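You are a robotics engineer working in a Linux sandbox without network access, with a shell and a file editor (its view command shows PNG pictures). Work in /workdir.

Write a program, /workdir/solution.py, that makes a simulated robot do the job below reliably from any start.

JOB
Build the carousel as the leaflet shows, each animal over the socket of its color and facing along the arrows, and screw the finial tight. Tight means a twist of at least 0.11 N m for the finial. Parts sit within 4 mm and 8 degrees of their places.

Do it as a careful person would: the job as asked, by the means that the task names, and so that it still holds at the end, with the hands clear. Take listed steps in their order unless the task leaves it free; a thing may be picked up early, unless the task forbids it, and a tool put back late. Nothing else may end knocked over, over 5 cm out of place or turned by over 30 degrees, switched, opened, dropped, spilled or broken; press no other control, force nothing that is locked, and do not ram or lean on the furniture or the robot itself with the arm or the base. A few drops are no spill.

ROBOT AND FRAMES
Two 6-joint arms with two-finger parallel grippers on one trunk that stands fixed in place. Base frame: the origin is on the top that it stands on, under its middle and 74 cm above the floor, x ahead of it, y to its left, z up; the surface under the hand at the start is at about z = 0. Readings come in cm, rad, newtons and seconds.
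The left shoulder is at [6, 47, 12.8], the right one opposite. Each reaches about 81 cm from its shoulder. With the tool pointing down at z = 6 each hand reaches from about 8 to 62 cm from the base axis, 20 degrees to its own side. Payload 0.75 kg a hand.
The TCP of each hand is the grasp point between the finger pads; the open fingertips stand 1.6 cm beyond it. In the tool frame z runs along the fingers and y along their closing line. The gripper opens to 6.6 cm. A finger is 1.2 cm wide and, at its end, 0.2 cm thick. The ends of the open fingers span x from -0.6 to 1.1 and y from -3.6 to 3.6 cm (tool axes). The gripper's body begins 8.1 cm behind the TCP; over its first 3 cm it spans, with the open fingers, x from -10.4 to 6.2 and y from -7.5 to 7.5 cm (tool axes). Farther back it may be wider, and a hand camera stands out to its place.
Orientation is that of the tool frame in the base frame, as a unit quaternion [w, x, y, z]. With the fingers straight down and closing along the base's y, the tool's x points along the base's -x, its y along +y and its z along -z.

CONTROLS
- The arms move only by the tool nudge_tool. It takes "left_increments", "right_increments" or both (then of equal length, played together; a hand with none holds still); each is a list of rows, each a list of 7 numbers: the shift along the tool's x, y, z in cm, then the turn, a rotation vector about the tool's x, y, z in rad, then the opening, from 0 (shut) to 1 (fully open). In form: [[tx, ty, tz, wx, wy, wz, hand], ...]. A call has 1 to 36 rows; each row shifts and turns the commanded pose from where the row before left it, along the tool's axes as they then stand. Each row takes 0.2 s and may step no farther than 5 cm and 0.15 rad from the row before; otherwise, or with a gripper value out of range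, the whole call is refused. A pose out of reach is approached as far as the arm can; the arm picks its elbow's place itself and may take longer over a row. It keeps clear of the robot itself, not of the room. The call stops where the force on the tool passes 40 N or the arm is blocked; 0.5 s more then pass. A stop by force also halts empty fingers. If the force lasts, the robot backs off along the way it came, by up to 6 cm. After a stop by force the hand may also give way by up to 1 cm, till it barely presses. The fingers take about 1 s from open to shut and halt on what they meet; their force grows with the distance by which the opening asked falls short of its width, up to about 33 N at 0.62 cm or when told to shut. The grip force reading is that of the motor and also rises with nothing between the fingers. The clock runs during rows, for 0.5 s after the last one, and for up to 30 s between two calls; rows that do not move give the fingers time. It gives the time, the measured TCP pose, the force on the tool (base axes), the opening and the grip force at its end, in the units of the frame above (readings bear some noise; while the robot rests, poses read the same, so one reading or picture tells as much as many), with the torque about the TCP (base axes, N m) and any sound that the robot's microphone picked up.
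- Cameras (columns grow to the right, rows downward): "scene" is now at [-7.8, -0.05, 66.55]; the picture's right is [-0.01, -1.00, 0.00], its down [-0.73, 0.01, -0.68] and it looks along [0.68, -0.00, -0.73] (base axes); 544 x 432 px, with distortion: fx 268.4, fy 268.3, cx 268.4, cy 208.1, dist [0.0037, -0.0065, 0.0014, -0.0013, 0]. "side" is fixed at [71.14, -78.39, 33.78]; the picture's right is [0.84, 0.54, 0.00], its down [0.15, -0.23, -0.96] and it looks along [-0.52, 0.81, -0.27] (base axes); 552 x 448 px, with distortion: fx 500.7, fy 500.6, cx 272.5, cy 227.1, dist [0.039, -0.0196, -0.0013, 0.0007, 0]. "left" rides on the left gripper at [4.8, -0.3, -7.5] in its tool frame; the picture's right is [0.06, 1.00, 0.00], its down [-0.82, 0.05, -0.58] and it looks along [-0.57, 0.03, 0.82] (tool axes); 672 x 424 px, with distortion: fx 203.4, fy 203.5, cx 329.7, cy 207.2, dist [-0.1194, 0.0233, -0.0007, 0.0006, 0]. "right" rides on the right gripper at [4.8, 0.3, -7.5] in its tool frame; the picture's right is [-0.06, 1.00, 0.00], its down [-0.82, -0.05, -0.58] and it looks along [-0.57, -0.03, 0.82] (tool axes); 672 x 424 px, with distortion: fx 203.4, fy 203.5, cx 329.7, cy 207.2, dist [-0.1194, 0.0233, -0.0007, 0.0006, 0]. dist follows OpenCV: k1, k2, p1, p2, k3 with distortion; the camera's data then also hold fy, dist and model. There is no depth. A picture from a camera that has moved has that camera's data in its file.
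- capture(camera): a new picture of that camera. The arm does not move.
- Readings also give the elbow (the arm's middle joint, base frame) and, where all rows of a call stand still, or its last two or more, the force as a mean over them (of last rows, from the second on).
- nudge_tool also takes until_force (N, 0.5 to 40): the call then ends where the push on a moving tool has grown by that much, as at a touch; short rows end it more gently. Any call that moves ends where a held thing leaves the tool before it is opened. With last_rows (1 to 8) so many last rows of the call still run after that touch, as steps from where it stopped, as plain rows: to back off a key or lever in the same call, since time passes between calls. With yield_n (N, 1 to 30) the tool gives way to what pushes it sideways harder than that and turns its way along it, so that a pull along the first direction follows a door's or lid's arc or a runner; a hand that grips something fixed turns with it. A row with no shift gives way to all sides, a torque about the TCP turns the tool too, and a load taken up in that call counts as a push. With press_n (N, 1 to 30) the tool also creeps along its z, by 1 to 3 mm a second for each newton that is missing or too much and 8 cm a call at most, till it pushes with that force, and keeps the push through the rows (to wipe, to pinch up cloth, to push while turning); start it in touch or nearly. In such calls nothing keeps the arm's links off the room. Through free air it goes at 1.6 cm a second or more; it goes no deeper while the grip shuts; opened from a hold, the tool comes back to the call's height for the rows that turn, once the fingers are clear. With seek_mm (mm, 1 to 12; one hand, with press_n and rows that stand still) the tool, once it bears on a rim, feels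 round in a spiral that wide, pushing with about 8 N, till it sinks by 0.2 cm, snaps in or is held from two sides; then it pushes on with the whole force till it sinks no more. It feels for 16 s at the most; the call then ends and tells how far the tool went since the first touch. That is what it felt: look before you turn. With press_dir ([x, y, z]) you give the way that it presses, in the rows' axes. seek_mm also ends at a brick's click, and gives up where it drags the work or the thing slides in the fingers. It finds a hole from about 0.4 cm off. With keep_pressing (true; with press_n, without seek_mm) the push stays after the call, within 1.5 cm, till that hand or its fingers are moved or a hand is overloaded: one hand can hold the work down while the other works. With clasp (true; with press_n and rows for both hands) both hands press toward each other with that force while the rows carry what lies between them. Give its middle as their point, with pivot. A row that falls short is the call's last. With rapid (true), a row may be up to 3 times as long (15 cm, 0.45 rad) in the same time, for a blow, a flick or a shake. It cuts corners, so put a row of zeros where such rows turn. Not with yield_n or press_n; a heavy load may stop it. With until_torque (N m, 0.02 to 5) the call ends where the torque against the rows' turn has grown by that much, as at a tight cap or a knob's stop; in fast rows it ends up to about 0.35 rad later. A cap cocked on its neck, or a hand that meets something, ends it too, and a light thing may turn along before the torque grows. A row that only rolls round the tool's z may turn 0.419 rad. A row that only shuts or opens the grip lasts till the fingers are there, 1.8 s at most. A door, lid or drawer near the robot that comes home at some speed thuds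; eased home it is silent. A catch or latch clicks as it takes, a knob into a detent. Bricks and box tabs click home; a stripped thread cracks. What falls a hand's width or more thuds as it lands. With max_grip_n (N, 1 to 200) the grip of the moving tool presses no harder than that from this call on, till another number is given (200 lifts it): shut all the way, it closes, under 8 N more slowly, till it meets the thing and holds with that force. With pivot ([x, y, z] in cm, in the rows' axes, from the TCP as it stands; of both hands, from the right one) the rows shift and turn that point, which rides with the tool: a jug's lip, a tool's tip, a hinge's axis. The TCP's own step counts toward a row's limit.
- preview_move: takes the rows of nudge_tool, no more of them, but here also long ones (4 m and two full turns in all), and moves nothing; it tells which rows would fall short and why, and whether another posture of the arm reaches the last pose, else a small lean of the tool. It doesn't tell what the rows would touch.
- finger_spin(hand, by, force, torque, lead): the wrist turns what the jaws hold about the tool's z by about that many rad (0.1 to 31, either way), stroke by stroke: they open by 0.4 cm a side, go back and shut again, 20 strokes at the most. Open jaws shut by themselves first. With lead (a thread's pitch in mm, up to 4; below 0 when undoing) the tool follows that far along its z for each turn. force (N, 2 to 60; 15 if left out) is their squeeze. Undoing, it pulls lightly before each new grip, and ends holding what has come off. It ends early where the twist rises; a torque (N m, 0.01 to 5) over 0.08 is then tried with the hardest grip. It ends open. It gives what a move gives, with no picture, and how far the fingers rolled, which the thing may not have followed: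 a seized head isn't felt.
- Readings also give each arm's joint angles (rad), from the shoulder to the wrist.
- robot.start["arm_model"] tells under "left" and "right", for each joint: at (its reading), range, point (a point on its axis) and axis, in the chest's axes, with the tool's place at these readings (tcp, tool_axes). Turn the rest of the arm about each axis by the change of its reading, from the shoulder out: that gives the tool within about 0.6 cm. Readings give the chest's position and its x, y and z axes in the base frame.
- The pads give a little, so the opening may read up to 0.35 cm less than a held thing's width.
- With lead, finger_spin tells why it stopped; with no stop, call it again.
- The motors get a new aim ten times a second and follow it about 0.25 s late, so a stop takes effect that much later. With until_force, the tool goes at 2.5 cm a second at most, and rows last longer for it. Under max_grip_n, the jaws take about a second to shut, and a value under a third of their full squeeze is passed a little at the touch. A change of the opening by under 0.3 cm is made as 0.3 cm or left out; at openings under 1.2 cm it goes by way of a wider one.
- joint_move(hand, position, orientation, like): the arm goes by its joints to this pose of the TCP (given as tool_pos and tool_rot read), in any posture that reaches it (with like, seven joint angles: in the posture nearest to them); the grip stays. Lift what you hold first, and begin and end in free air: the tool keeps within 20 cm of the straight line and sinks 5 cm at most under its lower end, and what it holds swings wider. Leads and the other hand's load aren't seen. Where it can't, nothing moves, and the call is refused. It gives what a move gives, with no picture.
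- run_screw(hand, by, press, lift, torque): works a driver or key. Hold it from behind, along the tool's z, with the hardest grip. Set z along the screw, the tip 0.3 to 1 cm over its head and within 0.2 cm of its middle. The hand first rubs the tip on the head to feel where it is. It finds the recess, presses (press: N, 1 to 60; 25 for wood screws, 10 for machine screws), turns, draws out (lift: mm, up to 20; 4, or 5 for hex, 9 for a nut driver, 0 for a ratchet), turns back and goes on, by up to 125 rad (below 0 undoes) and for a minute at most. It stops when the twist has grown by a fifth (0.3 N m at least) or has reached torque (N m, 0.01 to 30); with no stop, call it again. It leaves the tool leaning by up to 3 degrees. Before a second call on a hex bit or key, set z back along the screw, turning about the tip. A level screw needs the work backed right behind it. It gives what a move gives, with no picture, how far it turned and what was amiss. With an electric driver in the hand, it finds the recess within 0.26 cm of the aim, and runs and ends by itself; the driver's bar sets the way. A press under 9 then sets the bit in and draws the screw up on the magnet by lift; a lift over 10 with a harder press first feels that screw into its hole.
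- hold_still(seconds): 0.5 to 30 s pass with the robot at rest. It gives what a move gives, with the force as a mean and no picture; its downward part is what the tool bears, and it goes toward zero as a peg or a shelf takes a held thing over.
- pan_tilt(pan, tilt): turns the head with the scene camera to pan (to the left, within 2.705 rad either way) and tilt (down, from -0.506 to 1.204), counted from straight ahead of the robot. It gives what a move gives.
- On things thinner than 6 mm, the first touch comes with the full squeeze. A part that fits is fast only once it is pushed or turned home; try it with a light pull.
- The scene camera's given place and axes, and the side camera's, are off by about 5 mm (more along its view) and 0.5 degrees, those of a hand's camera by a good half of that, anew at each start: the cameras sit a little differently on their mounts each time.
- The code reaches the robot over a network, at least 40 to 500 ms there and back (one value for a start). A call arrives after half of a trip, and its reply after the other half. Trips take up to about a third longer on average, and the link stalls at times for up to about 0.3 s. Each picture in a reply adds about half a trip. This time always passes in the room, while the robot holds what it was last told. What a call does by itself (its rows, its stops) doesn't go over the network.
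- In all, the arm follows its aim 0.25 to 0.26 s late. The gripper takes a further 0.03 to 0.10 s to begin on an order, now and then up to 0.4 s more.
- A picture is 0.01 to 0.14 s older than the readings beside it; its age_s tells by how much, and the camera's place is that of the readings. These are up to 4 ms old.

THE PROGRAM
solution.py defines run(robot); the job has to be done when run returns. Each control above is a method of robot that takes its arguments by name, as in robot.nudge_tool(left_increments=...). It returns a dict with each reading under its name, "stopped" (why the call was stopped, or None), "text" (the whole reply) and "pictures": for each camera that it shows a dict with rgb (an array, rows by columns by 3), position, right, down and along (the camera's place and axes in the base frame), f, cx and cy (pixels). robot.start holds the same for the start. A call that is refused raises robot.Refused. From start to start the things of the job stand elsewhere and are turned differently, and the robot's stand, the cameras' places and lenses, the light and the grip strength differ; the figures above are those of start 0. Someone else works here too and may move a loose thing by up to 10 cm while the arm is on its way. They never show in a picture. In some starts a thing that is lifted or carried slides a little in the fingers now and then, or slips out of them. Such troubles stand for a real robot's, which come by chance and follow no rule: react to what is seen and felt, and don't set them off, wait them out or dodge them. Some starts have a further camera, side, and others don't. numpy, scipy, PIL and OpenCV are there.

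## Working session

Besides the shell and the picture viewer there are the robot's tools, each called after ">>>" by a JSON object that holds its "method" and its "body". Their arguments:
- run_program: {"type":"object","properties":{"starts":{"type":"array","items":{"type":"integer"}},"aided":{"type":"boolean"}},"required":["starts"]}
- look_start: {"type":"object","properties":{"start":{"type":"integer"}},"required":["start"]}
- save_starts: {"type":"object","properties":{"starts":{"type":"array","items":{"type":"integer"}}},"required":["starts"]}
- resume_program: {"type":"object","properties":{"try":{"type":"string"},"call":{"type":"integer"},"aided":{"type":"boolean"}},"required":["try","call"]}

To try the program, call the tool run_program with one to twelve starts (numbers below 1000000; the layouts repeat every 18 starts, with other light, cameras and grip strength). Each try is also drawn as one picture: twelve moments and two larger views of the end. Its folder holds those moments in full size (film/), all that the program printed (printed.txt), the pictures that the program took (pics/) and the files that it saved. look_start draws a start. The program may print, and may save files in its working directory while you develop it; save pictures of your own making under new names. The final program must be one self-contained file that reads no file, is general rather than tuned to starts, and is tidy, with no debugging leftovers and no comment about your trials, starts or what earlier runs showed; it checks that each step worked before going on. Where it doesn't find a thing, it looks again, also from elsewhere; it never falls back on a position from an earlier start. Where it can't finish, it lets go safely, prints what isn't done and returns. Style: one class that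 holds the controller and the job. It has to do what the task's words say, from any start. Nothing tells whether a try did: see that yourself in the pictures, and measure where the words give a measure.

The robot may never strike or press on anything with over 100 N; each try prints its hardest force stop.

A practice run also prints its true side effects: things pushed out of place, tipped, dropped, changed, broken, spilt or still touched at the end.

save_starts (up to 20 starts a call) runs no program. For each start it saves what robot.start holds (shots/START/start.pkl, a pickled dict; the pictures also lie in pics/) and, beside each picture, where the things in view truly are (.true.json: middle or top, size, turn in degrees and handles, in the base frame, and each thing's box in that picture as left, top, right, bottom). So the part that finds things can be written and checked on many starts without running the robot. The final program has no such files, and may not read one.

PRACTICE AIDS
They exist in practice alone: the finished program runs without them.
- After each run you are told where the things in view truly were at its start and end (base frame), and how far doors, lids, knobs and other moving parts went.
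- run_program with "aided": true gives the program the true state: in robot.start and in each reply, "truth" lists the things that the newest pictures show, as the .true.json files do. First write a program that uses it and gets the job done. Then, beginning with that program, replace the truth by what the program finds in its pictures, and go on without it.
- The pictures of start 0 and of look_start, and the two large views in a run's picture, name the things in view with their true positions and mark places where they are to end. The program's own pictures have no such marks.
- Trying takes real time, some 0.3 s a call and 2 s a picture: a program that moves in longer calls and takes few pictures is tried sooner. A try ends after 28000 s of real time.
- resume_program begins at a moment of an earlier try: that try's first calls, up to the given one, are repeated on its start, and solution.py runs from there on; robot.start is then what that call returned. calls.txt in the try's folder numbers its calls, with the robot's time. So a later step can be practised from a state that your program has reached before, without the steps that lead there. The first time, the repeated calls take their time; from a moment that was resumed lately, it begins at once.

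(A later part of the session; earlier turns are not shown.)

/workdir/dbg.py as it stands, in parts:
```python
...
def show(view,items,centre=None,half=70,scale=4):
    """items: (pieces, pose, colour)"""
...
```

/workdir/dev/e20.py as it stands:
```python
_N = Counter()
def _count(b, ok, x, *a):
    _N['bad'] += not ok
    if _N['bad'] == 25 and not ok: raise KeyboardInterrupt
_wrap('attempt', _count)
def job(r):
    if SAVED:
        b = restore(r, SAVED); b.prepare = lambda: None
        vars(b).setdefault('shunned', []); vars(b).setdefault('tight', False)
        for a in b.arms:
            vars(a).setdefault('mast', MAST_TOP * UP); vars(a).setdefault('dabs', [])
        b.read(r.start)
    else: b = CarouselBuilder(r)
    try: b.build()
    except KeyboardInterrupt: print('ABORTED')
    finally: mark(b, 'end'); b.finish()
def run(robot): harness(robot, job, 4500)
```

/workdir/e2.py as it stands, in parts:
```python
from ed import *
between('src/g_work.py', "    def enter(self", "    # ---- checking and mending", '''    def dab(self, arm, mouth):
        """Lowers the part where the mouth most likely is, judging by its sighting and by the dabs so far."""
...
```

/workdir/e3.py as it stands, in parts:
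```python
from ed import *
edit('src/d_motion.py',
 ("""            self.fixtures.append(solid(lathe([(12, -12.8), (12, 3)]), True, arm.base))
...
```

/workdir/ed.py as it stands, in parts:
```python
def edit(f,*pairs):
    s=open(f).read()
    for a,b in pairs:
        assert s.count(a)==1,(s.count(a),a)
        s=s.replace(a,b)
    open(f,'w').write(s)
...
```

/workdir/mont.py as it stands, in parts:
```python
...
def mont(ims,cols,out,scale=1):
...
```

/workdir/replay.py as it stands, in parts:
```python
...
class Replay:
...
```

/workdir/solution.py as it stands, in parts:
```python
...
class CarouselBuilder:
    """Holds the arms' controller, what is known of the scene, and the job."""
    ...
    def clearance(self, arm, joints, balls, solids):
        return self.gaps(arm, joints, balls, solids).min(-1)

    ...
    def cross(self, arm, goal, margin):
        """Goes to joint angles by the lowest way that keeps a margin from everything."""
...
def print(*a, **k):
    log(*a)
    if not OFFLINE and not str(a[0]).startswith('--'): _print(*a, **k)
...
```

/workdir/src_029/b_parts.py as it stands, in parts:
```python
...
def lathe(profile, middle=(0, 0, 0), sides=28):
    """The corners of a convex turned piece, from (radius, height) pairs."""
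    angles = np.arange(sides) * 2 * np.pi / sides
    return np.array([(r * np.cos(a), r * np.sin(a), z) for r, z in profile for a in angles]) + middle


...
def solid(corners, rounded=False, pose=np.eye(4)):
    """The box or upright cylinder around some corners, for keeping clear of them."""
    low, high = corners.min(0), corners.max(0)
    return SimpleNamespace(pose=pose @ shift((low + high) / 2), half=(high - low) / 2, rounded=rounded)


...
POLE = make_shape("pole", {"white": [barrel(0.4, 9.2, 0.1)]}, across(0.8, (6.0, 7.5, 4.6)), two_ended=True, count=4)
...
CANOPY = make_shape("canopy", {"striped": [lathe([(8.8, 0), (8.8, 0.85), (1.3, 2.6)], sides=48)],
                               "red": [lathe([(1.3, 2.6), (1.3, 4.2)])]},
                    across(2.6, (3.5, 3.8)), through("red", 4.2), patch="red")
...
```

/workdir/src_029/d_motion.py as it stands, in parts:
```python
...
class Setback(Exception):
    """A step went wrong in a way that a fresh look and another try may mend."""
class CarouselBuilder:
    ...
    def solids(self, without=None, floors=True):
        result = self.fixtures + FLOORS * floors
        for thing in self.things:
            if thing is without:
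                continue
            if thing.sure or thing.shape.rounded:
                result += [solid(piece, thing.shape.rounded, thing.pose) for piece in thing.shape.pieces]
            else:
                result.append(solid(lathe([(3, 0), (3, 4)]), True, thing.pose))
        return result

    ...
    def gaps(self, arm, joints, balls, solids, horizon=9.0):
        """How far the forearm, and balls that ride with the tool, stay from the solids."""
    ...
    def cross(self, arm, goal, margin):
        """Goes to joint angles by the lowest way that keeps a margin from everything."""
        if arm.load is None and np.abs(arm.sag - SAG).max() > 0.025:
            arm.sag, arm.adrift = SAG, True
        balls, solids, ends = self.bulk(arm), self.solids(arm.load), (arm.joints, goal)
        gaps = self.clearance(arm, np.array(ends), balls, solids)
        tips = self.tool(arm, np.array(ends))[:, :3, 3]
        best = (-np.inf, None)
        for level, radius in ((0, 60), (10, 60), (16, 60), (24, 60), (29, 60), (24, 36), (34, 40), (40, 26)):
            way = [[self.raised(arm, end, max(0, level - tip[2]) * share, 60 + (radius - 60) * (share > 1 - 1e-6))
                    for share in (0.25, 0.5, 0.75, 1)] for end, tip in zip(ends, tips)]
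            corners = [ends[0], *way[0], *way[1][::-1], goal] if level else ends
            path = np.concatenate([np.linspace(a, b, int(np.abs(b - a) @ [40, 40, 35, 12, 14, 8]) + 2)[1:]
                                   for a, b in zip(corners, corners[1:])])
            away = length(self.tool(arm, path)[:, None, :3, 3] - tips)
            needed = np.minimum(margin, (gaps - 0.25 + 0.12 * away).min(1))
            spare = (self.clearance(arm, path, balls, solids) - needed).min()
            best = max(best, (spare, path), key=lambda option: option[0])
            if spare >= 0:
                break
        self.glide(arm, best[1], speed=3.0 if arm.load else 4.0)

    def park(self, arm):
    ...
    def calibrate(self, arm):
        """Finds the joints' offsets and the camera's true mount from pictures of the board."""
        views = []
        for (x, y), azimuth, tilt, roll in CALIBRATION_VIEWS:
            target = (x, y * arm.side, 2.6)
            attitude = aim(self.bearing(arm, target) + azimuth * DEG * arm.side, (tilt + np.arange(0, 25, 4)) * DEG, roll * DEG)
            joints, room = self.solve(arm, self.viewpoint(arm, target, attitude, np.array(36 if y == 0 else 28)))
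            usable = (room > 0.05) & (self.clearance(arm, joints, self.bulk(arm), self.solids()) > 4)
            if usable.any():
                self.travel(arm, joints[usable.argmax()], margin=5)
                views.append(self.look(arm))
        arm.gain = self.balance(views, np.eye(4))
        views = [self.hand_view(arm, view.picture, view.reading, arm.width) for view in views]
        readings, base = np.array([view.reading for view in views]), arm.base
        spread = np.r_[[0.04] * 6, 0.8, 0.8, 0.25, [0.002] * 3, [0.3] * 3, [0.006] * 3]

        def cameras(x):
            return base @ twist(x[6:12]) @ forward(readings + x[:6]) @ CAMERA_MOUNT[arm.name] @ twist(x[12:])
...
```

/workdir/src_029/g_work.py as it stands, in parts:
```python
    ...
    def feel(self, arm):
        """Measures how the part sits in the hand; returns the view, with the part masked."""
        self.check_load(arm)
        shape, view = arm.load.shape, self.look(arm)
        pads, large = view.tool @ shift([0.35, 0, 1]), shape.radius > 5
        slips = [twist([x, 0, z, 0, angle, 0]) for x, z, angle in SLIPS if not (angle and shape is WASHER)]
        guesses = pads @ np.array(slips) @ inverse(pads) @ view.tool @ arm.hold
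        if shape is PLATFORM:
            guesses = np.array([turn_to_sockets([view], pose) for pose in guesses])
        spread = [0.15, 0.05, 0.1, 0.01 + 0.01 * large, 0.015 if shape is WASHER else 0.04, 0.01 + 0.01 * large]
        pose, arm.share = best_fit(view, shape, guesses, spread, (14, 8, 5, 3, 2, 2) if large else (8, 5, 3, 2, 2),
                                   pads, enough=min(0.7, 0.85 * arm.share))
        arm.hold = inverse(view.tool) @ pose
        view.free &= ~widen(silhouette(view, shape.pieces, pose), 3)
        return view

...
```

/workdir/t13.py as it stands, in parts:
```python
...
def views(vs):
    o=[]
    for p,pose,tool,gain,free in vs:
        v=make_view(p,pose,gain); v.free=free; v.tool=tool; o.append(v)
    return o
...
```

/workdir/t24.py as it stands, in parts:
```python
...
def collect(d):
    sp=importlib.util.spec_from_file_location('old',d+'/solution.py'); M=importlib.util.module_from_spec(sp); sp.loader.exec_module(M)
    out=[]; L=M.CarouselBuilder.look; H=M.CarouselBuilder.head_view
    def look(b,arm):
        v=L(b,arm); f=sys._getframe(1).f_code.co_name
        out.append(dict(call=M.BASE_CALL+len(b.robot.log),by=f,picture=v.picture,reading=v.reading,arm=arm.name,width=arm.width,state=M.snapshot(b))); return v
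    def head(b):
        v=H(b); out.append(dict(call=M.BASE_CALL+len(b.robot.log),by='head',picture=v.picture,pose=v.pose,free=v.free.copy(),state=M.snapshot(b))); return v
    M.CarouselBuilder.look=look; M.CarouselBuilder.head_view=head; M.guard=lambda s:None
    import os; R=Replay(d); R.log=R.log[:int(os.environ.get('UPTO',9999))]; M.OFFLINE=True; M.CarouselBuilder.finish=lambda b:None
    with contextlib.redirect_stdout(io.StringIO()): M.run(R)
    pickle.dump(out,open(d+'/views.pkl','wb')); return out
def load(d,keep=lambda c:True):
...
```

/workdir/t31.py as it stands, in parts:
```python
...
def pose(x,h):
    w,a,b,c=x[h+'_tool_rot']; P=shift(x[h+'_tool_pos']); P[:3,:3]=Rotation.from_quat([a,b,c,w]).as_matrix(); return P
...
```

```bash
cd /workdir && cat ed.py replay.py && cat dev/harness.py 2>/dev/null | head -80; ls dev; cat build.py
cat > t67.py <<'E'
# replay and log how near cross() comes to solids
import sys,importlib.util,io,contextlib,pickle,numpy as np,os
from replay import Replay
for run in sys.argv[1:]:
    d='runs/'+run
    sp=importlib.util.spec_from_file_location('old',d+'/solution.py'); M=importlib.util.module_from_spec(sp); sp.loader.exec_module(M)
    out=[]; G=M.CarouselBuilder.glide
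    def glide(b,arm,path,*a,**k):
        f=sys._getframe(1)
        if f.f_code.co_name=='cross':
            L=f.f_locals; c=b.clearance(arm,path,L['balls'],L['solids'])
            if L['best'][0]<0: out.append((len(b.robot.log),f.f_back.f_back.f_code.co_name,arm.load.shape.name if arm.load else None,'spare %.2f min %.2f at %.2f'%(L['best'][0],c.min(),c.argmin()/len(c)),L['gaps'].round(2)))
        return G(b,arm,path,*a,**k)
    M.CarouselBuilder.glide=glide; M.guard=lambda s:None
    R=Replay(d); M.OFFLINE=True
    try:
        with contextlib.redirect_stdout(io.StringIO()): M.run(R)
    except BaseException as e: print('exc',repr(e)[:80])
    print(run,len(out)); [print('  ',*o) for o in out]; sys.stdout.flush()
E
(timeout 560 python3 t67.py 029_start19 029_start21 029_start23 029_start25 029_start26 > o1.txt 2>&1 &
timeout 560 python3 t67.py 029_start29 029_start31 029_start32 029_start33 029_start35 > o2.txt 2>&1; wait); cat o1.txt o2.txt
```

```text
def edit(f,*pairs):
    s=open(f).read()
    for a,b in pairs:
        assert s.count(a)==1,(s.count(a),a)
        s=s.replace(a,b)
    open(f,'w').write(s)
def between(f,a,b,new):
    s=open(f).read(); i=s.index(a); j=s.index(b,i) if b else len(s)
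    open(f,'w').write(s[:i]+new+s[j:])
"""Offline robots: Replay(run folder) feeds recorded replies; Ideal(start) moves perfectly and shows the start's pictures."""
import pickle,glob,cv2,numpy as np,json
from scipy.spatial.transform import Rotation as Rot
class Replay:
    offline=True
    class Refused(Exception): pass
    def __init__(s,d):
        s.d=d; s.start,s.log=pickle.load(open(d+'/log.pkl','rb')); s.i=0; s.files=sorted(f for f in glob.glob(d+'/pics/*.png') if '/000_' not in f); s.files.sort(key=lambda f:int(f.split('/')[-1].split('_')[0])); s.k=0
    def __getattr__(s,a):
        def f(**k):
            if s.i>=len(s.log): raise KeyboardInterrupt('end of log')
            n,kk,x=s.log[s.i]
            if n!=a: raise KeyboardInterrupt('log differs at %d: %s vs %s'%(s.i,n,a))
            s.i+=1
            if isinstance(x,str): raise s.Refused(x)
            x=dict(x); P={}
            for c,p in x['pictures'].items():
                P[c]=dict(p,rgb=cv2.imread(s.files[s.k])[...,::-1].copy()); assert c in s.files[s.k]; s.k+=1
            x['pictures']=P
            return x
        return f
class Ideal:
    offline=True
    class Refused(Exception): pass
    def __init__(s,k):
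        s.start=pickle.load(open(f'shots/{k}/start.pkl','rb')); s.now=dict(s.start); s.rows=0
        s.start['truth']=json.load(open(f'shots/{k}/pics/000_scene.true.json'))['things']
    def nudge_tool(s,**k):
        s.now=dict(s.now)
        for h in('left','right'):
            rows=k.get(h+'_increments')
            if not rows: continue
            assert 1<=len(rows)<=36
            q=s.now[h+'_tool_rot']; R=Rot.from_quat([*q[1:],q[0]]); p=np.array(s.now[h+'_tool_pos'])
            for r in rows:
                assert np.linalg.norm(r[:3])<=5 and np.linalg.norm(r[3:6])<=.15 and 0<=r[6]<=1,r
                p=p+R.apply(r[:3]); R=R*Rot.from_rotvec(r[3:6]); s.rows+=1
            q=R.as_quat(); s.now[h+'_tool_pos']=list(p); s.now[h+'_tool_rot']=[q[3],*q[:3]]; s.now[h+'_width']=r[6]*6.6
        return s.now
    def joint_move(s,hand,position,orientation,like=None):
        s.now=dict(s.now); s.now[hand+'_tool_pos']=position; s.now[hand+'_tool_rot']=orientation; return s.now
    def __getattr__(s,a): return lambda **k: s.now

# ---- dev harness
import pickle as _pk, traceback as _tb
np.set_printoptions(precision=2, suppress=True, linewidth=200)
class Tap:
    def __init__(s, r): s.r = r; s.log = []; s.start = r.start; s.Refused = r.Refused; s.last = r.start
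    def __getattr__(s, a):
        def f(**k):
            try: x = getattr(s.r, a)(**k)
            except s.Refused as e:
                s.log.append((a, k, str(e))); print('REFUSED', a, e); raise
            y = dict(x); y['pictures'] = {n: {u: v for u, v in c.items() if u != 'rgb'} for n, c in x.get('pictures', {}).items()}
            s.log.append((a, k, y))
            if 'clock' in x and 'left_width' in x: s.last = x
            return x
        return f
def harness(robot, job, seconds):
    guard(seconds); t = Tap(robot)
    try: job(t)
    except BaseException: _tb.print_exc(file=__import__('sys').stdout)
    finally:
        if not hasattr(type(robot), 'offline'): _pk.dump((dict(robot.start, pictures={}), t.log), open('log.pkl', 'wb'))
        print('calls', len(t.log), 'clock', t.last.get('clock'), 'cpu', round(_tm.process_time()))
def snapshot(b):
    """builder state as plain data"""
    idx = lambda t: next((i for i, u in enumerate(b.things) if u is t), None)
    arms = [{k: v for k, v in vars(a).items() if k not in ('view', 'load')} | {'load': idx(a.load)} for a in b.arms]
    things = [dict(vars(t), shape=t.shape.name) for t in b.things]
    rest = {k: v for k, v in vars(b).items() if k not in ('arms', 'things', 'robot') and not callable(v)}
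    return _pk.dumps((arms, things, rest))
def restore(r, blob):
    arms, things, rest = _pk.loads(blob); b = CarouselBuilder.__new__(CarouselBuilder); b.robot = r; vars(b).update(rest)
    b.things = [SimpleNamespace(**dict(t, shape=next(s for s in PARTS if s.name == t['shape']))) for t in things]
    b.arms = [SimpleNamespace(**dict(a, load=None if a['load'] is None else b.things[a['load']])) for a in arms]
    return b
MARKS = {}
def mark(b, label):
    n = BASE_CALL + len(b.robot.log); MARKS[n] = snapshot(b); print('--', label, 'call', n, 't', b.robot.last.get('clock'), flush=True)
    if not hasattr(type(b.robot.r), 'offline'): _pk.dump(MARKS, open('marks.pkl', 'wb'))
base0.py
e1.py
e10.py
e11.py
e12.py
e13.py
e2.py
e20.py
e21.py
e3.py
e4.py
e5.py
e6.py
e7.py
e8.py
e9.py
guard.py
harness.py
kin.py
trace.py
vis0.py
import sys,glob,pickle
core=''.join(open(f).read() for f in sorted(glob.glob('src/[a-y]_*.py')))
if len(sys.argv)>1:
    extra='BASE_CALL, SAVED = 0, None\n'
    if len(sys.argv)>2: extra='BASE_CALL, SAVED = %s, %r\n'%(sys.argv[3],pickle.load(open('runs/%s/marks.pkl'%sys.argv[2],'rb'))[int(sys.argv[3])])
    open('solution.py','w').write(core+'\n'+extra+open('dev/guard.py').read()+open('dev/harness.py').read()+open('dev/trace.py').read()+open(sys.argv[1]).read())
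else:
    open('solution.py','w').write(core+open('src/z_run.py').read())
029_start19 22
   8 calibrate None spare -0.20 min 4.80 at 0.00 [4.8 4.8]
   12 calibrate None spare -0.20 min 4.80 at 0.00 [4.8 4.8]
   14 calibrate None spare -0.13 min 4.80 at 0.00 [4.8 4.8]
   16 calibrate None spare -0.20 min 4.80 at 0.00 [4.8 4.8]
   18 calibrate None spare -0.20 min 4.80 at 0.00 [4.8 4.8]
   21 calibrate None spare -0.20 min 4.80 at 0.00 [4.8 4.8]
   23 calibrate None spare -0.20 min 4.80 at 0.00 [4.8 4.8]
   26 calibrate None spare -0.20 min 4.80 at 0.00 [4.8 4.8]
   28 calibrate None spare -0.10 min 4.80 at 0.00 [4.8 4.8]
   30 calibrate None spare -0.20 min 4.80 at 0.00 [4.8 4.8]
   32 calibrate None spare -0.17 min 4.80 at 0.00 [4.8 4.8]
   34 calibrate None spare -0.20 min 4.80 at 0.00 [4.8 4.8]
   37 calibrate None spare -0.20 min 4.80 at 0.00 [4.8 4.8]
   42 calibrate None spare -0.06 min 4.80 at 0.00 [4.8 4.8]
   271 grasp None spare -0.23 min 1.45 at 0.00 [1.44 2.04]
   496 views_of None spare -0.17 min 1.53 at 0.01 [1.53 4.18]
   541 grasp None spare -0.03 min 1.75 at 0.01 [1.77 3.12]
   566 travel None spare -0.08 min 1.12 at 0.02 [1.13 4.8 ]
   611 grasp None spare -0.42 min 1.58 at 0.90 [4.8  1.58]
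   622 insert duck spare -0.24 min 1.26 at 0.18 [1.28 1.54]
   752 views_of None spare -0.06 min 1.85 at 0.98 [4.8  1.85]
   754 views_of None spare -0.07 min 1.60 at 0.00 [1.6  2.57]
029_start21 20
   8 calibrate None spare -0.20 min 4.80 at 0.00 [4.8 4.8]
   12 calibrate None spare -0.20 min 4.80 at 0.00 [4.8 4.8]
   14 calibrate None spare -0.13 min 4.80 at 0.00 [4.8 4.8]
   16 calibrate None spare -0.20 min 4.80 at 0.00 [4.8 4.8]
   18 calibrate None spare -0.20 min 4.80 at 0.00 [4.8 4.8]
   21 calibrate None spare -0.20 min 4.80 at 0.00 [4.8 4.8]
   23 calibrate None spare -0.20 min 4.80 at 0.00 [4.8 4.8]
   26 calibrate None spare -0.20 min 4.80 at 0.00 [4.8 4.8]
   28 calibrate None spare -0.13 min 4.80 at 0.00 [4.8 4.8]
   30 calibrate None spare -0.20 min 4.80 at 0.00 [4.8 4.8]
   32 calibrate None spare -0.17 min 4.80 at 0.00 [4.8 4.8]
   34 calibrate None spare -0.14 min 4.61 at 0.72 [4.8 4.8]
   36 calibrate None spare -0.20 min 4.80 at 0.00 [4.8 4.8]
   41 calibrate None spare -0.07 min 4.80 at 0.00 [4.8 4.8]
   228 grasp None spare -0.10 min 1.67 at 0.03 [1.68 2.05]
   395 views_of None spare -0.13 min 1.83 at 0.02 [1.87 2.99]
   477 grasp None spare -0.19 min 1.39 at 0.04 [1.4  3.82]
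   531 grasp None spare -0.21 min -0.85 at 0.82 [ 3.08 -0.51]
   535 grasp None spare -0.21 min 0.02 at 0.62 [1.03 0.36]
   764 views_of None spare -0.15 min 1.75 at 0.52 [3.26 1.8 ]
029_start23 21
   8 calibrate None spare -0.20 min 4.80 at 0.00 [4.8 4.8]
   12 calibrate None spare -0.20 min 4.80 at 0.00 [4.8 4.8]
   14 calibrate None spare -0.12 min 4.80 at 0.00 [4.8 4.8]
   16 calibrate None spare -0.20 min 4.80 at 0.00 [4.8 4.8]
   18 calibrate None spare -0.20 min 4.80 at 0.00 [4.8 4.8]
   21 calibrate None spare -0.20 min 4.80 at 0.00 [4.8 4.8]
   23 calibrate None spare -0.20 min 4.80 at 0.00 [4.8 4.8]
   26 calibrate None spare -0.20 min 4.80 at 0.00 [4.8 4.8]
   28 calibrate None spare -0.12 min 4.80 at 0.00 [4.8 4.8]
   30 calibrate None spare -0.20 min 4.80 at 0.00 [4.8 4.8]
   32 calibrate None spare -0.18 min 4.80 at 0.00 [4.8 4.8]
   34 calibrate None spare -0.05 min 4.63 at 0.74 [4.8 4.8]
   36 calibrate None spare -0.20 min 4.80 at 0.00 [4.8 4.8]
   41 calibrate None spare -0.07 min 4.80 at 0.00 [4.8 4.8]
   158 grasp None spare -0.14 min 1.83 at 0.00 [1.82 2.76]
   209 grasp None spare -0.30 min 1.49 at 0.00 [1.48 2.05]
   400 grasp None spare -0.02 min 0.79 at 0.00 [0.79 4.42]
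   526 grasp None spare -0.02 min 1.30 at 0.01 [1.31 3.12]
   552 travel None spare -0.14 min 1.16 at 0.03 [1.17 4.8 ]
   727 views_of None spare -0.10 min 1.89 at 0.98 [4.13 1.9 ]
   729 views_of None spare -0.20 min 1.73 at 0.00 [1.73 2.53]
029_start25 20
   8 calibrate None spare -0.20 min 4.80 at 0.00 [4.8 4.8]
   12 calibrate None spare -0.20 min 4.80 at 0.00 [4.8 4.8]
   14 calibrate None spare -0.11 min 4.80 at 0.00 [4.8 4.8]
   16 calibrate None spare -0.20 min 4.80 at 0.00 [4.8 4.8]
   18 calibrate None spare -0.20 min 4.80 at 0.00 [4.8 4.8]
   21 calibrate None spare -0.20 min 4.80 at 0.00 [4.8 4.8]
   23 calibrate None spare -0.20 min 4.80 at 0.00 [4.8 4.8]
   26 calibrate None spare -0.20 min 4.80 at 0.00 [4.8 4.8]
   28 calibrate None spare -0.10 min 4.80 at 0.00 [4.8 4.8]
   30 calibrate None spare -0.20 min 4.80 at 0.00 [4.8 4.8]
   32 calibrate None spare -0.17 min 4.80 at 0.00 [4.8 4.8]
   34 calibrate None spare -0.20 min 4.80 at 0.00 [4.8 4.8]
   37 calibrate None spare -0.20 min 4.80 at 0.00 [4.8 4.8]
   42 calibrate None spare -0.07 min 4.80 at 0.00 [4.8 4.8]
   77 views_of None spare -0.01 min 1.67 at 0.03 [1.71 4.8 ]
   191 grasp None spare -0.16 min 1.64 at 0.02 [1.5  2.04]
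   391 views_of None spare -0.23 min 0.73 at 0.01 [0.73 3.08]
   480 views_of None spare -0.12 min 1.21 at 0.01 [1.19 4.01]
   516 grasp None spare -0.01 min 1.73 at 0.00 [1.72 3.12]
   551 travel None spare -0.02 min 0.78 at 0.00 [0.77 4.8 ]
029_start26 19
   8 calibrate None spare -0.20 min 4.80 at 0.00 [4.8 4.8]
   12 calibrate None spare -0.20 min 4.80 at 0.00 [4.8 4.8]
   14 calibrate None spare -0.11 min 4.80 at 0.00 [4.8 4.8]
   16 calibrate None spare -0.20 min 4.80 at 0.00 [4.8 4.8]
   18 calibrate None spare -0.20 min 4.80 at 0.00 [4.8 4.8]
   21 calibrate None spare -0.20 min 4.80 at 0.00 [4.8 4.8]
   23 calibrate None spare -0.20 min 4.80 at 0.00 [4.8 4.8]
   26 calibrate None spare -0.20 min 4.80 at 0.00 [4.8 4.8]
   28 calibrate None spare -0.14 min 4.80 at 0.00 [4.8 4.8]
   30 calibrate None spare -0.20 min 4.80 at 0.00 [4.8 4.8]
   32 calibrate None spare -0.17 min 4.80 at 0.00 [4.8 4.8]
   36 calibrate None spare -0.20 min 4.80 at 0.00 [4.8 4.8]
   41 calibrate None spare -0.04 min 4.80 at 0.00 [4.8 4.8]
   182 grasp None spare -0.21 min 1.74 at 0.00 [1.64 2.05]
   374 travel None spare -0.07 min 0.96 at 0.03 [1.07 4.8 ]
   403 views_of None spare -0.02 min 1.52 at 0.00 [1.47 3.71]
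   514 travel None spare -0.06 min 1.16 at 0.00 [1.15 4.8 ]
   812 views_of None spare -0.59 min 1.41 at 0.17 [3.37 3.07]
   814 views_of None spare -2.27 min -0.27 at 0.94 [3.03 2.36]
029_start29 21
   8 calibrate None spare -0.20 min 4.80 at 0.00 [4.8 4.8]
   12 calibrate None spare -0.20 min 4.80 at 0.00 [4.8 4.8]
   14 calibrate None spare -0.12 min 4.80 at 0.00 [4.8 4.8]
   16 calibrate None spare -0.20 min 4.80 at 0.00 [4.8 4.8]
   18 calibrate None spare -0.20 min 4.80 at 0.00 [4.8 4.8]
   21 calibrate None spare -0.20 min 4.80 at 0.00 [4.8 4.8]
   23 calibrate None spare -0.12 min 4.80 at 0.00 [4.8 4.8]
   26 calibrate None spare -0.20 min 4.80 at 0.00 [4.8 4.8]
   28 calibrate None spare -0.12 min 4.80 at 0.00 [4.8 4.8]
   30 calibrate None spare -0.20 min 4.80 at 0.00 [4.8 4.8]
   32 calibrate None spare -0.16 min 4.80 at 0.00 [4.8 4.8]
   34 calibrate None spare -0.20 min 4.80 at 0.00 [4.8 4.8]
   37 calibrate None spare -0.20 min 4.80 at 0.00 [4.8 4.8]
   42 calibrate None spare -0.07 min 4.80 at 0.00 [4.8 4.8]
   180 travel None spare -0.10 min 1.70 at 0.00 [1.69 4.8 ]
   348 insert short bead spare -0.37 min 1.13 at 0.70 [4.11 1.81]
   366 travel None spare -0.12 min 1.10 at 0.01 [1.11 4.8 ]
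   565 views_of None spare -0.06 min 1.03 at 0.01 [1.04 2.39]
   577 grasp None spare -0.45 min 1.55 at 0.91 [4.8  1.59]
   586 insert rabbit spare -0.05 min 1.45 at 0.29 [1.55 1.82]
   886 grasp None spare -0.52 min 1.48 at 0.81 [2.58 1.56]
029_start31 22
   12 calibrate None spare -0.20 min 4.80 at 0.00 [4.8 4.8]
   16 calibrate None spare -0.20 min 4.80 at 0.00 [4.8 4.8]
   18 calibrate None spare -0.13 min 4.80 at 0.00 [4.8 4.8]
   20 calibrate None spare -0.20 min 4.80 at 0.00 [4.8 4.8]
   22 calibrate None spare -0.20 min 4.80 at 0.00 [4.8 4.8]
   25 calibrate None spare -0.20 min 4.80 at 0.00 [4.8 4.8]
   27 calibrate None spare -0.13 min 4.80 at 0.00 [4.8 4.8]
   30 calibrate None spare -0.20 min 4.80 at 0.00 [4.8 4.8]
   32 calibrate None spare -0.11 min 4.80 at 0.00 [4.8 4.8]
   34 calibrate None spare -0.20 min 4.80 at 0.00 [4.8 4.8]
   36 calibrate None spare -0.16 min 4.80 at 0.00 [4.8 4.8]
   38 calibrate None spare -0.02 min 4.71 at 0.68 [4.8 4.8]
   40 calibrate None spare -0.20 min 4.80 at 0.00 [4.8 4.8]
   45 calibrate None spare -0.08 min 4.80 at 0.00 [4.8 4.8]
   186 grasp None spare -0.02 min 1.97 at 0.00 [1.97 2.76]
   221 grasp None spare -0.19 min 1.51 at 0.00 [1.43 2.05]
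   292 insert pole spare -0.05 min 0.93 at 0.94 [3.07 0.94]
   406 views_of None spare -0.11 min 1.55 at 0.01 [1.58 2.05]
   484 grasp None spare -0.02 min 1.81 at 0.00 [1.78 3.12]
   635 grasp None spare -0.05 min 1.95 at 0.91 [4.8 2. ]
   650 put whale spare -0.14 min 1.84 at 0.08 [1.85 4.63]
   747 views_of None spare -0.42 min 1.58 at 0.69 [3.26 2.15]
029_start32 23
   8 calibrate None spare -0.20 min 4.80 at 0.00 [4.8 4.8]
   12 calibrate None spare -0.20 min 4.80 at 0.00 [4.8 4.8]
   14 calibrate None spare -0.13 min 4.80 at 0.00 [4.8 4.8]
   16 calibrate None spare -0.20 min 4.80 at 0.00 [4.8 4.8]
   18 calibrate None spare -0.20 min 4.80 at 0.00 [4.8 4.8]
   21 calibrate None spare -0.20 min 4.80 at 0.00 [4.8 4.8]
   23 calibrate None spare -0.19 min 4.80 at 0.00 [4.8 4.8]
   26 calibrate None spare -0.20 min 4.80 at 0.00 [4.8 4.8]
   28 calibrate None spare -0.12 min 4.80 at 0.00 [4.8 4.8]
   30 calibrate None spare -0.20 min 4.80 at 0.00 [4.8 4.8]
   32 calibrate None spare -0.18 min 4.80 at 0.00 [4.8 4.8]
   34 calibrate None spare -0.20 min 4.80 at 0.00 [4.8 4.8]
   37 calibrate None spare -0.20 min 4.80 at 0.00 [4.8 4.8]
   42 calibrate None spare -0.06 min 4.80 at 0.00 [4.8 4.8]
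   219 grasp None spare -0.23 min 1.58 at 0.00 [1.56 2.05]
   524 travel None spare -0.14 min 1.06 at 0.03 [1.07 4.8 ]
   533 grasp None spare -0.14 min 1.15 at 0.99 [3.96 1.15]
   540 put rabbit spare -1.11 min 0.83 at 0.43 [1.07 4.8 ]
   740 views_of None spare -0.07 min 1.93 at 0.95 [2.21 2.55]
   742 views_of None spare -0.07 min 1.93 at 0.06 [2.35 2.31]
   744 grasp None spare -0.01 min 1.23 at 0.94 [2.16 1.24]
   761 views_of None spare -0.14 min 1.86 at 0.90 [4.8  1.88]
   763 views_of None spare -0.21 min 1.43 at 0.08 [1.45 3.44]
029_start33 21
   8 calibrate None spare -0.20 min 4.80 at 0.00 [4.8 4.8]
   12 calibrate None spare -0.20 min 4.80 at 0.00 [4.8 4.8]
   14 calibrate None spare -0.12 min 4.80 at 0.00 [4.8 4.8]
   16 calibrate None spare -0.20 min 4.80 at 0.00 [4.8 4.8]
   18 calibrate None spare -0.20 min 4.80 at 0.00 [4.8 4.8]
   21 calibrate None spare -0.20 min 4.80 at 0.00 [4.8 4.8]
   23 calibrate None spare -0.20 min 4.80 at 0.00 [4.8 4.8]
   26 calibrate None spare -0.20 min 4.80 at 0.00 [4.8 4.8]
   28 calibrate None spare -0.12 min 4.80 at 0.00 [4.8 4.8]
   30 calibrate None spare -0.20 min 4.80 at 0.00 [4.8 4.8]
   32 calibrate None spare -0.17 min 4.80 at 0.00 [4.8 4.8]
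   34 calibrate None spare -0.20 min 4.80 at 0.00 [4.8 4.8]
   37 calibrate None spare -0.20 min 4.80 at 0.00 [4.8 4.8]
   42 calibrate None spare -0.06 min 4.80 at 0.00 [4.8 4.8]
   148 travel None spare -0.59 min 0.79 at 0.03 [1.39 4.8 ]
   201 travel None spare -0.08 min 1.64 at 0.00 [1.64 4.8 ]
   233 grasp None spare -0.18 min 1.43 at 0.03 [1.43 2.04]
   464 grasp None spare -0.10 min 1.90 at 0.93 [4.11 2.12]
   519 views_of None spare -0.07 min 0.78 at 0.01 [0.73 4.8 ]
   559 grasp None spare -0.17 min 1.62 at 0.01 [1.62 3.67]
   644 travel None spare -0.00 min 0.65 at 0.00 [0.65 4.8 ]
029_start35 19
   8 calibrate None spare -0.20 min 4.80 at 0.00 [4.8 4.8]
   12 calibrate None spare -0.20 min 4.80 at 0.00 [4.8 4.8]
   14 calibrate None spare -0.13 min 4.80 at 0.00 [4.8 4.8]
   16 calibrate None spare -0.20 min 4.80 at 0.00 [4.8 4.8]
   18 calibrate None spare -0.20 min 4.80 at 0.00 [4.8 4.8]
   21 calibrate None spare -0.20 min 4.80 at 0.00 [4.8 4.8]
   23 calibrate None spare -0.20 min 4.80 at 0.00 [4.8 4.8]
   26 calibrate None spare -0.20 min 4.80 at 0.00 [4.8 4.8]
   28 calibrate None spare -0.13 min 4.80 at 0.00 [4.8 4.8]
   30 calibrate None spare -0.20 min 4.80 at 0.00 [4.8 4.8]
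   32 calibrate None spare -0.16 min 4.80 at 0.00 [4.8 4.8]
   34 calibrate None spare -0.13 min 4.61 at 0.72 [4.8 4.8]
   36 calibrate None spare -0.20 min 4.80 at 0.00 [4.8 4.8]
   41 calibrate None spare -0.05 min 4.80 at 0.00 [4.8 4.8]
   111 views_of None spare -0.80 min 1.20 at 0.93 [2.   2.34]
   113 grasp None spare -0.04 min 1.96 at 0.28 [2.45 3.86]
   466 travel None spare -0.12 min 0.96 at 0.00 [0.95 4.8 ]
   545 travel None spare -0.01 min 0.76 at 0.03 [0.78 4.8 ]
   756 views_of None spare -0.68 min 1.32 at 0.92 [3.94 3.81]
```

```bash
cd /workdir && grep -n -A32 -m1 "call 5[012][0-9] " runs/029_start21/trace.txt | cut -c1-170; echo; grep -B3 -A8 "examine 81" runs/029_start26/trace.txt | cut -c1-170; grep -c Setback runs/029_*/trace.txt; grep -h Setback runs/028_*/trace.txt runs/029_*/trace.txt | cut -c1-90 | sed 's/[0-9.]\+ N/N/' | sort | uniq -c | sort -rn
```

```text
163:-- rabbit pink call 524 t 1033.8
164-  anchor 526  
165- examine 531 rabbit -> rabbit [-15.4 36.6 0.1] lean 0
166- plan left cost 9.0 w 1.6 tilt 52 at [-15.4 36.6 0.1] lean 0 rest [0.5 23.5 1.2]
167-Setback: the left arm stopped: short of its goal
168-  anchor 533  
169--- rabbit pink call 534 t 1055.7
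170- plan left cost 11.0 w 1.6 tilt 52 at [-15.4 36.6 0.1] lean 0 rest [0.5 23.5 1.2]
171-  feel 542 [-0.8 0.5 0.2 0.1 -1.0 -0.1] sh 0.79 w 1.54
172-  feel 544 [0.2 -0.0 0.1 0.0 0.1 -0.0] sh 0.75 w 1.54
173-  release 546 [0.57 23.28 1.31] F [2 2 9]
174- examine 552 rabbit -> rabbit [0.7 23.4 1.4] lean 0
175--- rabbit pink call 552 t 1084.9
176- plan left cost 1.5 w 1.6 tilt 38 at [0.7 23.4 1.4] lean 0 
177-  feel 564 [0.1 0.4 1.3 -0.2 0.1 0.1] sh 0.89 w 1.54
178--- rabbit pink call 564 t 1103.4
179-  feel 566 [-0.6 0.0 1.0 0.1 0.3 0.0] sh 0.73 w 1.54
180-  platform [10.5 -0.1 -2.2] 
181-  mouth [-0.4 0.2 -0.0] sh 0.83
182-  feel 568 [0.1 -0.1 -0.3 -0.2 0.5 0.0] sh 0.78 w 1.54
183-  feel 586 [-0.1 -0.0 0.2 -0.1 0.3 0.0] sh 0.64 w 1.54
184-  enter True [-1.8 0.8 -4.0] [-1.7 1.3 -8.2] [-0.2 -0.9 -2.8] [-0.8 -0.0 -7.7] [-0.4 -0.6 -13.5]
185-  release 587 [-1.03 5.49 7.26] F [0 -1 4]
186-  platform [10.5 -0.1 -2.2] 
187-  verify rabbit [-0.2 0.1 0.2 -0.1 0.0 -0.7] sh 0.86 cov [0.53 0.83]
188--- duck yellow call 590 t 1152.3
189- plan right cost 3.1 w 1.6 tilt 30 at [-3.5 -34.6 1.3] lean 0 
190-  feel 602 [1.9 0.7 1.0 -0.1 0.8 -0.0] sh 0.90 w 1.54
191--- duck yellow call 602 t 1173.7
192-  feel 604 [0.0 0.0 0.1 -0.0 -0.5 0.1] sh 0.72 w 1.54
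193-  platform [10.5 -0.1 -2.2] 
194-  mouth [-0.0 -2.3 0.0] sh 0.69
195-  feel 606 [-0.0 0.1 0.1 0.1 -0.4 -0.1] sh 0.79 w 1.54

  verify crown ring [-0.6 -1.7 -0.1 -0.1 0.1 -0.5] sh 0.84 cov [0.83 0.86]
-- finial None call 808 t 1425.4
 sweep 809
 examine 817 finial -> None [2.6 6.1 1.2] lean 0
 examine 822 finial -> finial [-13.4 -28.9 0.2] lean 0
 plan right cost 6.7 w 2.9 tilt 45 at [-13.4 -28.9 0.2] lean 0 
  feel 832 [-1.7 0.8 -0.7 0.0 0.1 0.0] sh 0.91 w 2.79
-- finial None call 832 t 1487.7
  feel 834 [-0.1 0.1 -0.1 0.0 0.1 0.0] sh 0.84 w 2.79
  mouth [0.6 -2.2 -0.3] sh 0.69
Setback: something is in the way of the right hand
-- finial None call 838 t 1499.6
runs/029_start19/trace.txt:4
runs/029_start20/trace.txt:11
runs/029_start21/trace.txt:3
runs/029_start23/trace.txt:3
runs/029_start24/trace.txt:22
runs/029_start25/trace.txt:2
runs/029_start26/trace.txt:3
runs/029_start29/trace.txt:3
runs/029_start31/trace.txt:3
runs/029_start32/trace.txt:1
runs/029_start33/trace.txt:2
runs/029_start35/trace.txt:2
     20 Setback: the pole is not in view
     16 Setback: the long bead does not go in
      7 Setback: the short bead does not go in
      7 Setback: the pole does not go in
      7 Setback: the canopy does not go in
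      6 Setback: the finial does not go in
      5 Setback: the crown ring does not go in
      4 Setback: the duck does not go in
      3 Setback: the snail does not go in
      3 Setback: the rabbit does not go in
      3 Setback: the left arm stopped: stopped in row 1 (left hand): the force on the tool passed 
      3 Setback: the left arm stopped: short of its goal
      2 Setback: the yellow drum does not go in
      2 Setback: the pole does not show in its place
      2 Setback: the platform does not go in
      1 Setback: the washer does not show in its place
      1 Setback: the snail does not show in its place
      1 Setback: the right arm stopped: stopped in row 6 (right hand): the force on the tool passe
      1 Setback: the right arm stopped: stopped in row 31 (right hand): the force on the tool pass
      1 Setback: the rabbit does not show in its place
      1 Setback: the left arm stopped: stopped in row 8 (left hand): the force on the tool passed 
      1 Setback: the left arm stopped: stopped in row 31 (left hand): the force on the tool passed
      1 Setback: the fingers have missed the rabbit
      1 Setback: the duck does not show in its place
      1 Setback: something is in the way of the right hand
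```

```bash
cd /workdir && python3 - <<'E'
from ed import *
edit('src/g_work.py',('''                                   pads, enough=min(0.7, 0.85 * arm.share))''','''                                   pads, enough=min(0.5 if shape is POLE else 0.7, 0.85 * arm.share))'''))
edit('src/d_motion.py',('''            if thing.sure or thing.shape.rounded:
''','''            if thing.seated and thing.shape is CANOPY:
                result.append(solid(lathe([(CANOPY.radius, 0), (CANOPY.radius, thing.pose[2, 3])]), True))
            if thing.sure or thing.shape.rounded:
'''),
('''        best = (-np.inf, None)
        for level''','''        best = (-np.inf, None, None)
        for level'''),
('''            spare = (self.clearance(arm, path, balls, solids) - needed).min()
            best = max(best, (spare, path), key=lambda option: option[0])
            if spare >= 0:
                break
        self.glide(arm, best[1], speed=3.0 if arm.load else 4.0)
''','''            room = self.clearance(arm, path, balls, solids)
            best = max(best, ((room - needed).min(), room.min(), path), key=lambda option: option[0])
            if best[0] >= 0:
                break
        if best[1] < min(0, gaps.min()) - 0.6:
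            raise Setback(f"the {arm.name} arm has no clear way")
        self.glide(arm, best[2], speed=3.0 if arm.load else 4.0)
'''),
('margin=5)','margin=4.5)'))
E
python3 build.py dev/e20.py; python3 - <<'E'
import pickle
out=pickle.load(open('/workdir/runs/029_start24/views.pkl','rb'))
print([(o['call'],o['by']) for o in out if o['call']>220])
E
sed -n '/-- pole/,$p' runs/029_start24/trace.txt | grep -v "platform\|feel" | cut -c1-140 | head -70; cat t25.py
```

```text
[(221, 'feel'), (224, 'feel'), (239, 'feel'), (243, 'insert'), (246, 'views_of'), (248, 'views_of'), (250, 'views_of'), (252, 'views_of'), (254, 'views_of'), (256, 'views_of'), (258, 'head'), (262, 'head'), (264, 'views_of'), (266, 'views_of'), (268, 'views_of'), (270, 'views_of'), (273, 'views_of'), (275, 'views_of'), (277, 'views_of'), (279, 'views_of'), (281, 'views_of'), (283, 'views_of'), (285, 'views_of'), (288, 'grasp'), (293, 'feel'), (296, 'feel'), (302, 'feel'), (335, 'feel'), (339, 'insert'), (342, 'views_of'), (344, 'views_of'), (346, 'views_of'), (348, 'views_of'), (351, 'views_of'), (353, 'head'), (356, 'head'), (358, 'views_of'), (360, 'views_of'), (362, 'views_of'), (364, 'views_of'), (367, 'views_of'), (369, 'views_of'), (371, 'views_of'), (373, 'views_of'), (375, 'views_of'), (377, 'views_of'), (379, 'views_of'), (382, 'grasp'), (387, 'feel'), (389, 'feel'), (393, 'feel'), (397, 'feel'), (401, 'insert'), (402, 'head'), (405, 'head'), (407, 'views_of'), (409, 'views_of'), (411, 'views_of'), (413, 'views_of'), (416, 'views_of'), (418, 'views_of'), (420, 'views_of'), (422, 'views_of'), (424, 'views_of'), (426, 'views_of'), (429, 'views_of'), (431, 'views_of'), (433, 'head'), (436, 'head'), (438, 'views_of'), (440, 'views_of'), (442, 'views_of'), (444, 'views_of'), (447, 'views_of'), (449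, 'views_of'), (451, 'views_of'), (453, 'views_of'), (455, 'views_of'), (457, 'views_of'), (460, 'views_of'), (462, 'views_of'), (464, 'head'), (467, 'head'), (469, 'views_of'), (471, 'views_of'), (473, 'views_of'), (475, 'views_of'), (478, 'views_of'), (480, 'views_of')]
-- pole blue call 176 t 306.4
 examine 181 whale -> whale [-8.2 43.0 0.6] lean 90
 plan left cost 0.9 w 0.8 tilt 45 at [-5.5 36.5 1.2] lean 0 
-- pole blue call 189 t 325.5
  mouth [-0.1 -0.4 -0.0] sh 0.66
  enter True [-2.1 -0.6 -1.8] [-0.4 0.8 -4.7] [-0.9 2.2 -9.7]
  release 207 [-5.91 -0.50 4.57] F [0 -1 4]
  verify pole [-0.5 -0.0 -0.9 0.1 -0.2 0.3] sh 0.80 cov [0.50 0.87]
-- pole pink call 210 t 352.5
 plan left cost 1.1 w 0.8 tilt 45 at [0.5 36.5 1.2] lean 0 
-- pole pink call 218 t 362.3
  mouth [-0.0 -0.1 -0.0] sh 0.65
  enter True [-2.1 1.5 -7.5] [-1.7 0.5 -8.5] [-3.0 2.6 -6.2] [-3.8 4.7 -13.8]
  release 240 [0.31 -6.14 4.49] F [6 -15 1]
  verify pole [0.0 0.0 0.0 0.0 0.0 0.0] sh 0.00 cov [0.31 0.00]
  verify pole [0.0 0.0 0.0 0.0 0.0 0.0] sh 0.00 cov [0.74 0.00]
  verify pole [-0.3 -0.7 -0.9 0.2 -0.1 0.1] sh 0.09 cov [0.58 0.22]
 examine 256 pole -> None [0.7 -6.1 4.6] lean 0
Setback: the pole does not show in its place
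-- pole pink call 257 t 438.6
  anchor 260  
 sweep 264
 sweep 266
 sweep 268
 sweep 270
 sweep 273
 sweep 275
 sweep 277
 sweep 279
 examine 285 pole -> None [0.7 -6.1 4.6] lean 0
 plan left cost 1.2 w 0.8 tilt 45 at [6.5 36.5 1.2] lean 0 
-- pole pink call 293 t 486.8
  mouth [-0.2 0.1 -0.0] sh 0.76
  enter True [-1.0 1.4 -2.0] [-0.5 0.2 -1.5] [-0.0 1.0 -3.1] [-0.1 1.6 -7.4] [-1.3 3.4 -7.9] [-1.4 3.4 -8.4] [-0.5 3.1 -4.7] [-1.4 5.1 -13.9
  release 336 [0.93 -6.21 4.64] F [5 -17 1]
  verify pole [-0.0 0.0 0.0 0.0 0.0 0.0] sh 0.00 cov [0.35 0.00]
  verify pole [0.0 0.0 0.0 0.0 0.0 0.0] sh 0.00 cov [0.74 0.00]
  verify pole [-0.7 -0.1 1.9 0.2 -0.2 -0.1] sh 0.19 cov [0.76 0.29]
  anchor 349  
 examine 351 pole -> None [1.3 -5.9 4.6] lean 0
Setback: the pole does not show in its place
-- pole pink call 352 t 590.4
 sweep 358
 sweep 360
 sweep 362
 sweep 364
 sweep 367
 sweep 369
 sweep 371
 sweep 373
 examine 379 pole -> None [1.3 -5.9 4.6] lean 0
 plan left cost 1.1 w 0.8 tilt 45 at [12.5 36.5 1.2] lean 0 
-- pole pink call 387 t 636.3
  mouth [-0.1 0.1 -0.0] sh 0.85
  enter True [-0.5 -0.1 -6.0] [-1.5 0.0 -12.9]
  release 398 [1.06 -6.02 4.49] F [5 -15 0]
  verify pole [-0.9 0.3 -0.8 -0.0 -0.3 0.7] sh 0.57 cov [0.38 0.89]
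-- pole green call 401 t 653.8
 sweep 407
 sweep 409
 sweep 411
 sweep 413
 sweep 416
 sweep 418
 sweep 420
 sweep 422
 examine 431 pole -> None [5.6 0.8 4.6] lean 0
Setback: the pole is not in view
-- pole green call 432 t 702.0
 sweep 438
# montage: python3 t25.py [cols=4] [half=100] RUN:call,call RUN:call...
from t24 import *; from dbg import *; from solution import *
opt=dict(a.split('=') for a in sys.argv[1:] if '=' in a); ims=[]; half=int(opt.get('half',100)); size=int(opt.get('size',400))
for a in sys.argv[1:]:
    if '=' in a: continue
    run,cs=a.split(':'); V=load(run,lambda c:any(0<=c-int(k)<=25 for k in cs.split(','))); calls=sorted(V)
    for c in map(int,cs.split(',')):
        v=V[c]; items=[]
        if v.by!='head':
            a=v.arm; nxt=V[calls[min(calls.index(c)+1,len(calls)-1)]].b; na=next(x for x in nxt.arms if x.name==a.name)
            if a.load: items=[(a.load.shape.pieces,v.tool@na.hold,(0,255,0))]
        if opt.get('all'): items+=[(t.shape.pieces,t.pose,(0,255,255)) for t in v.b.things if t.sure and (v.by=='head' or t is not v.arm.load)]
        centre=(336,int(opt.get('y',190))) if v.by!='head' else project(v,[(0,0,8)])[0]
        im=show(v,items,centre,half,size/2/half); cv2.putText(im,str(c),(5,20),0,.7,(0,255,255),2); ims.append(im)
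mont(ims,int(opt.get('cols',4)),'v/a.png')
```

```bash
cd /workdir && cat > t68.py <<'E'
from t24 import *; from dbg import *; from solution import *
C=[int(c) for c in sys.argv[2].split(',')]
V=load(sys.argv[1],lambda c:c in C); ims=[]
for c in C:
    v=V[c]; im=show(v,[],None,scale=1); im=cv2.resize(im,(672,int(im.shape[0]*672/im.shape[1])))[-424:]; cv2.putText(im,str(c),(5,20),0,.7,(0,255,255),2); ims.append(im)
mont(ims,2,'v/a.png')
E
python3 t68.py 029_start24 262,405,407,409,416,418
```

```text
(no output)
```

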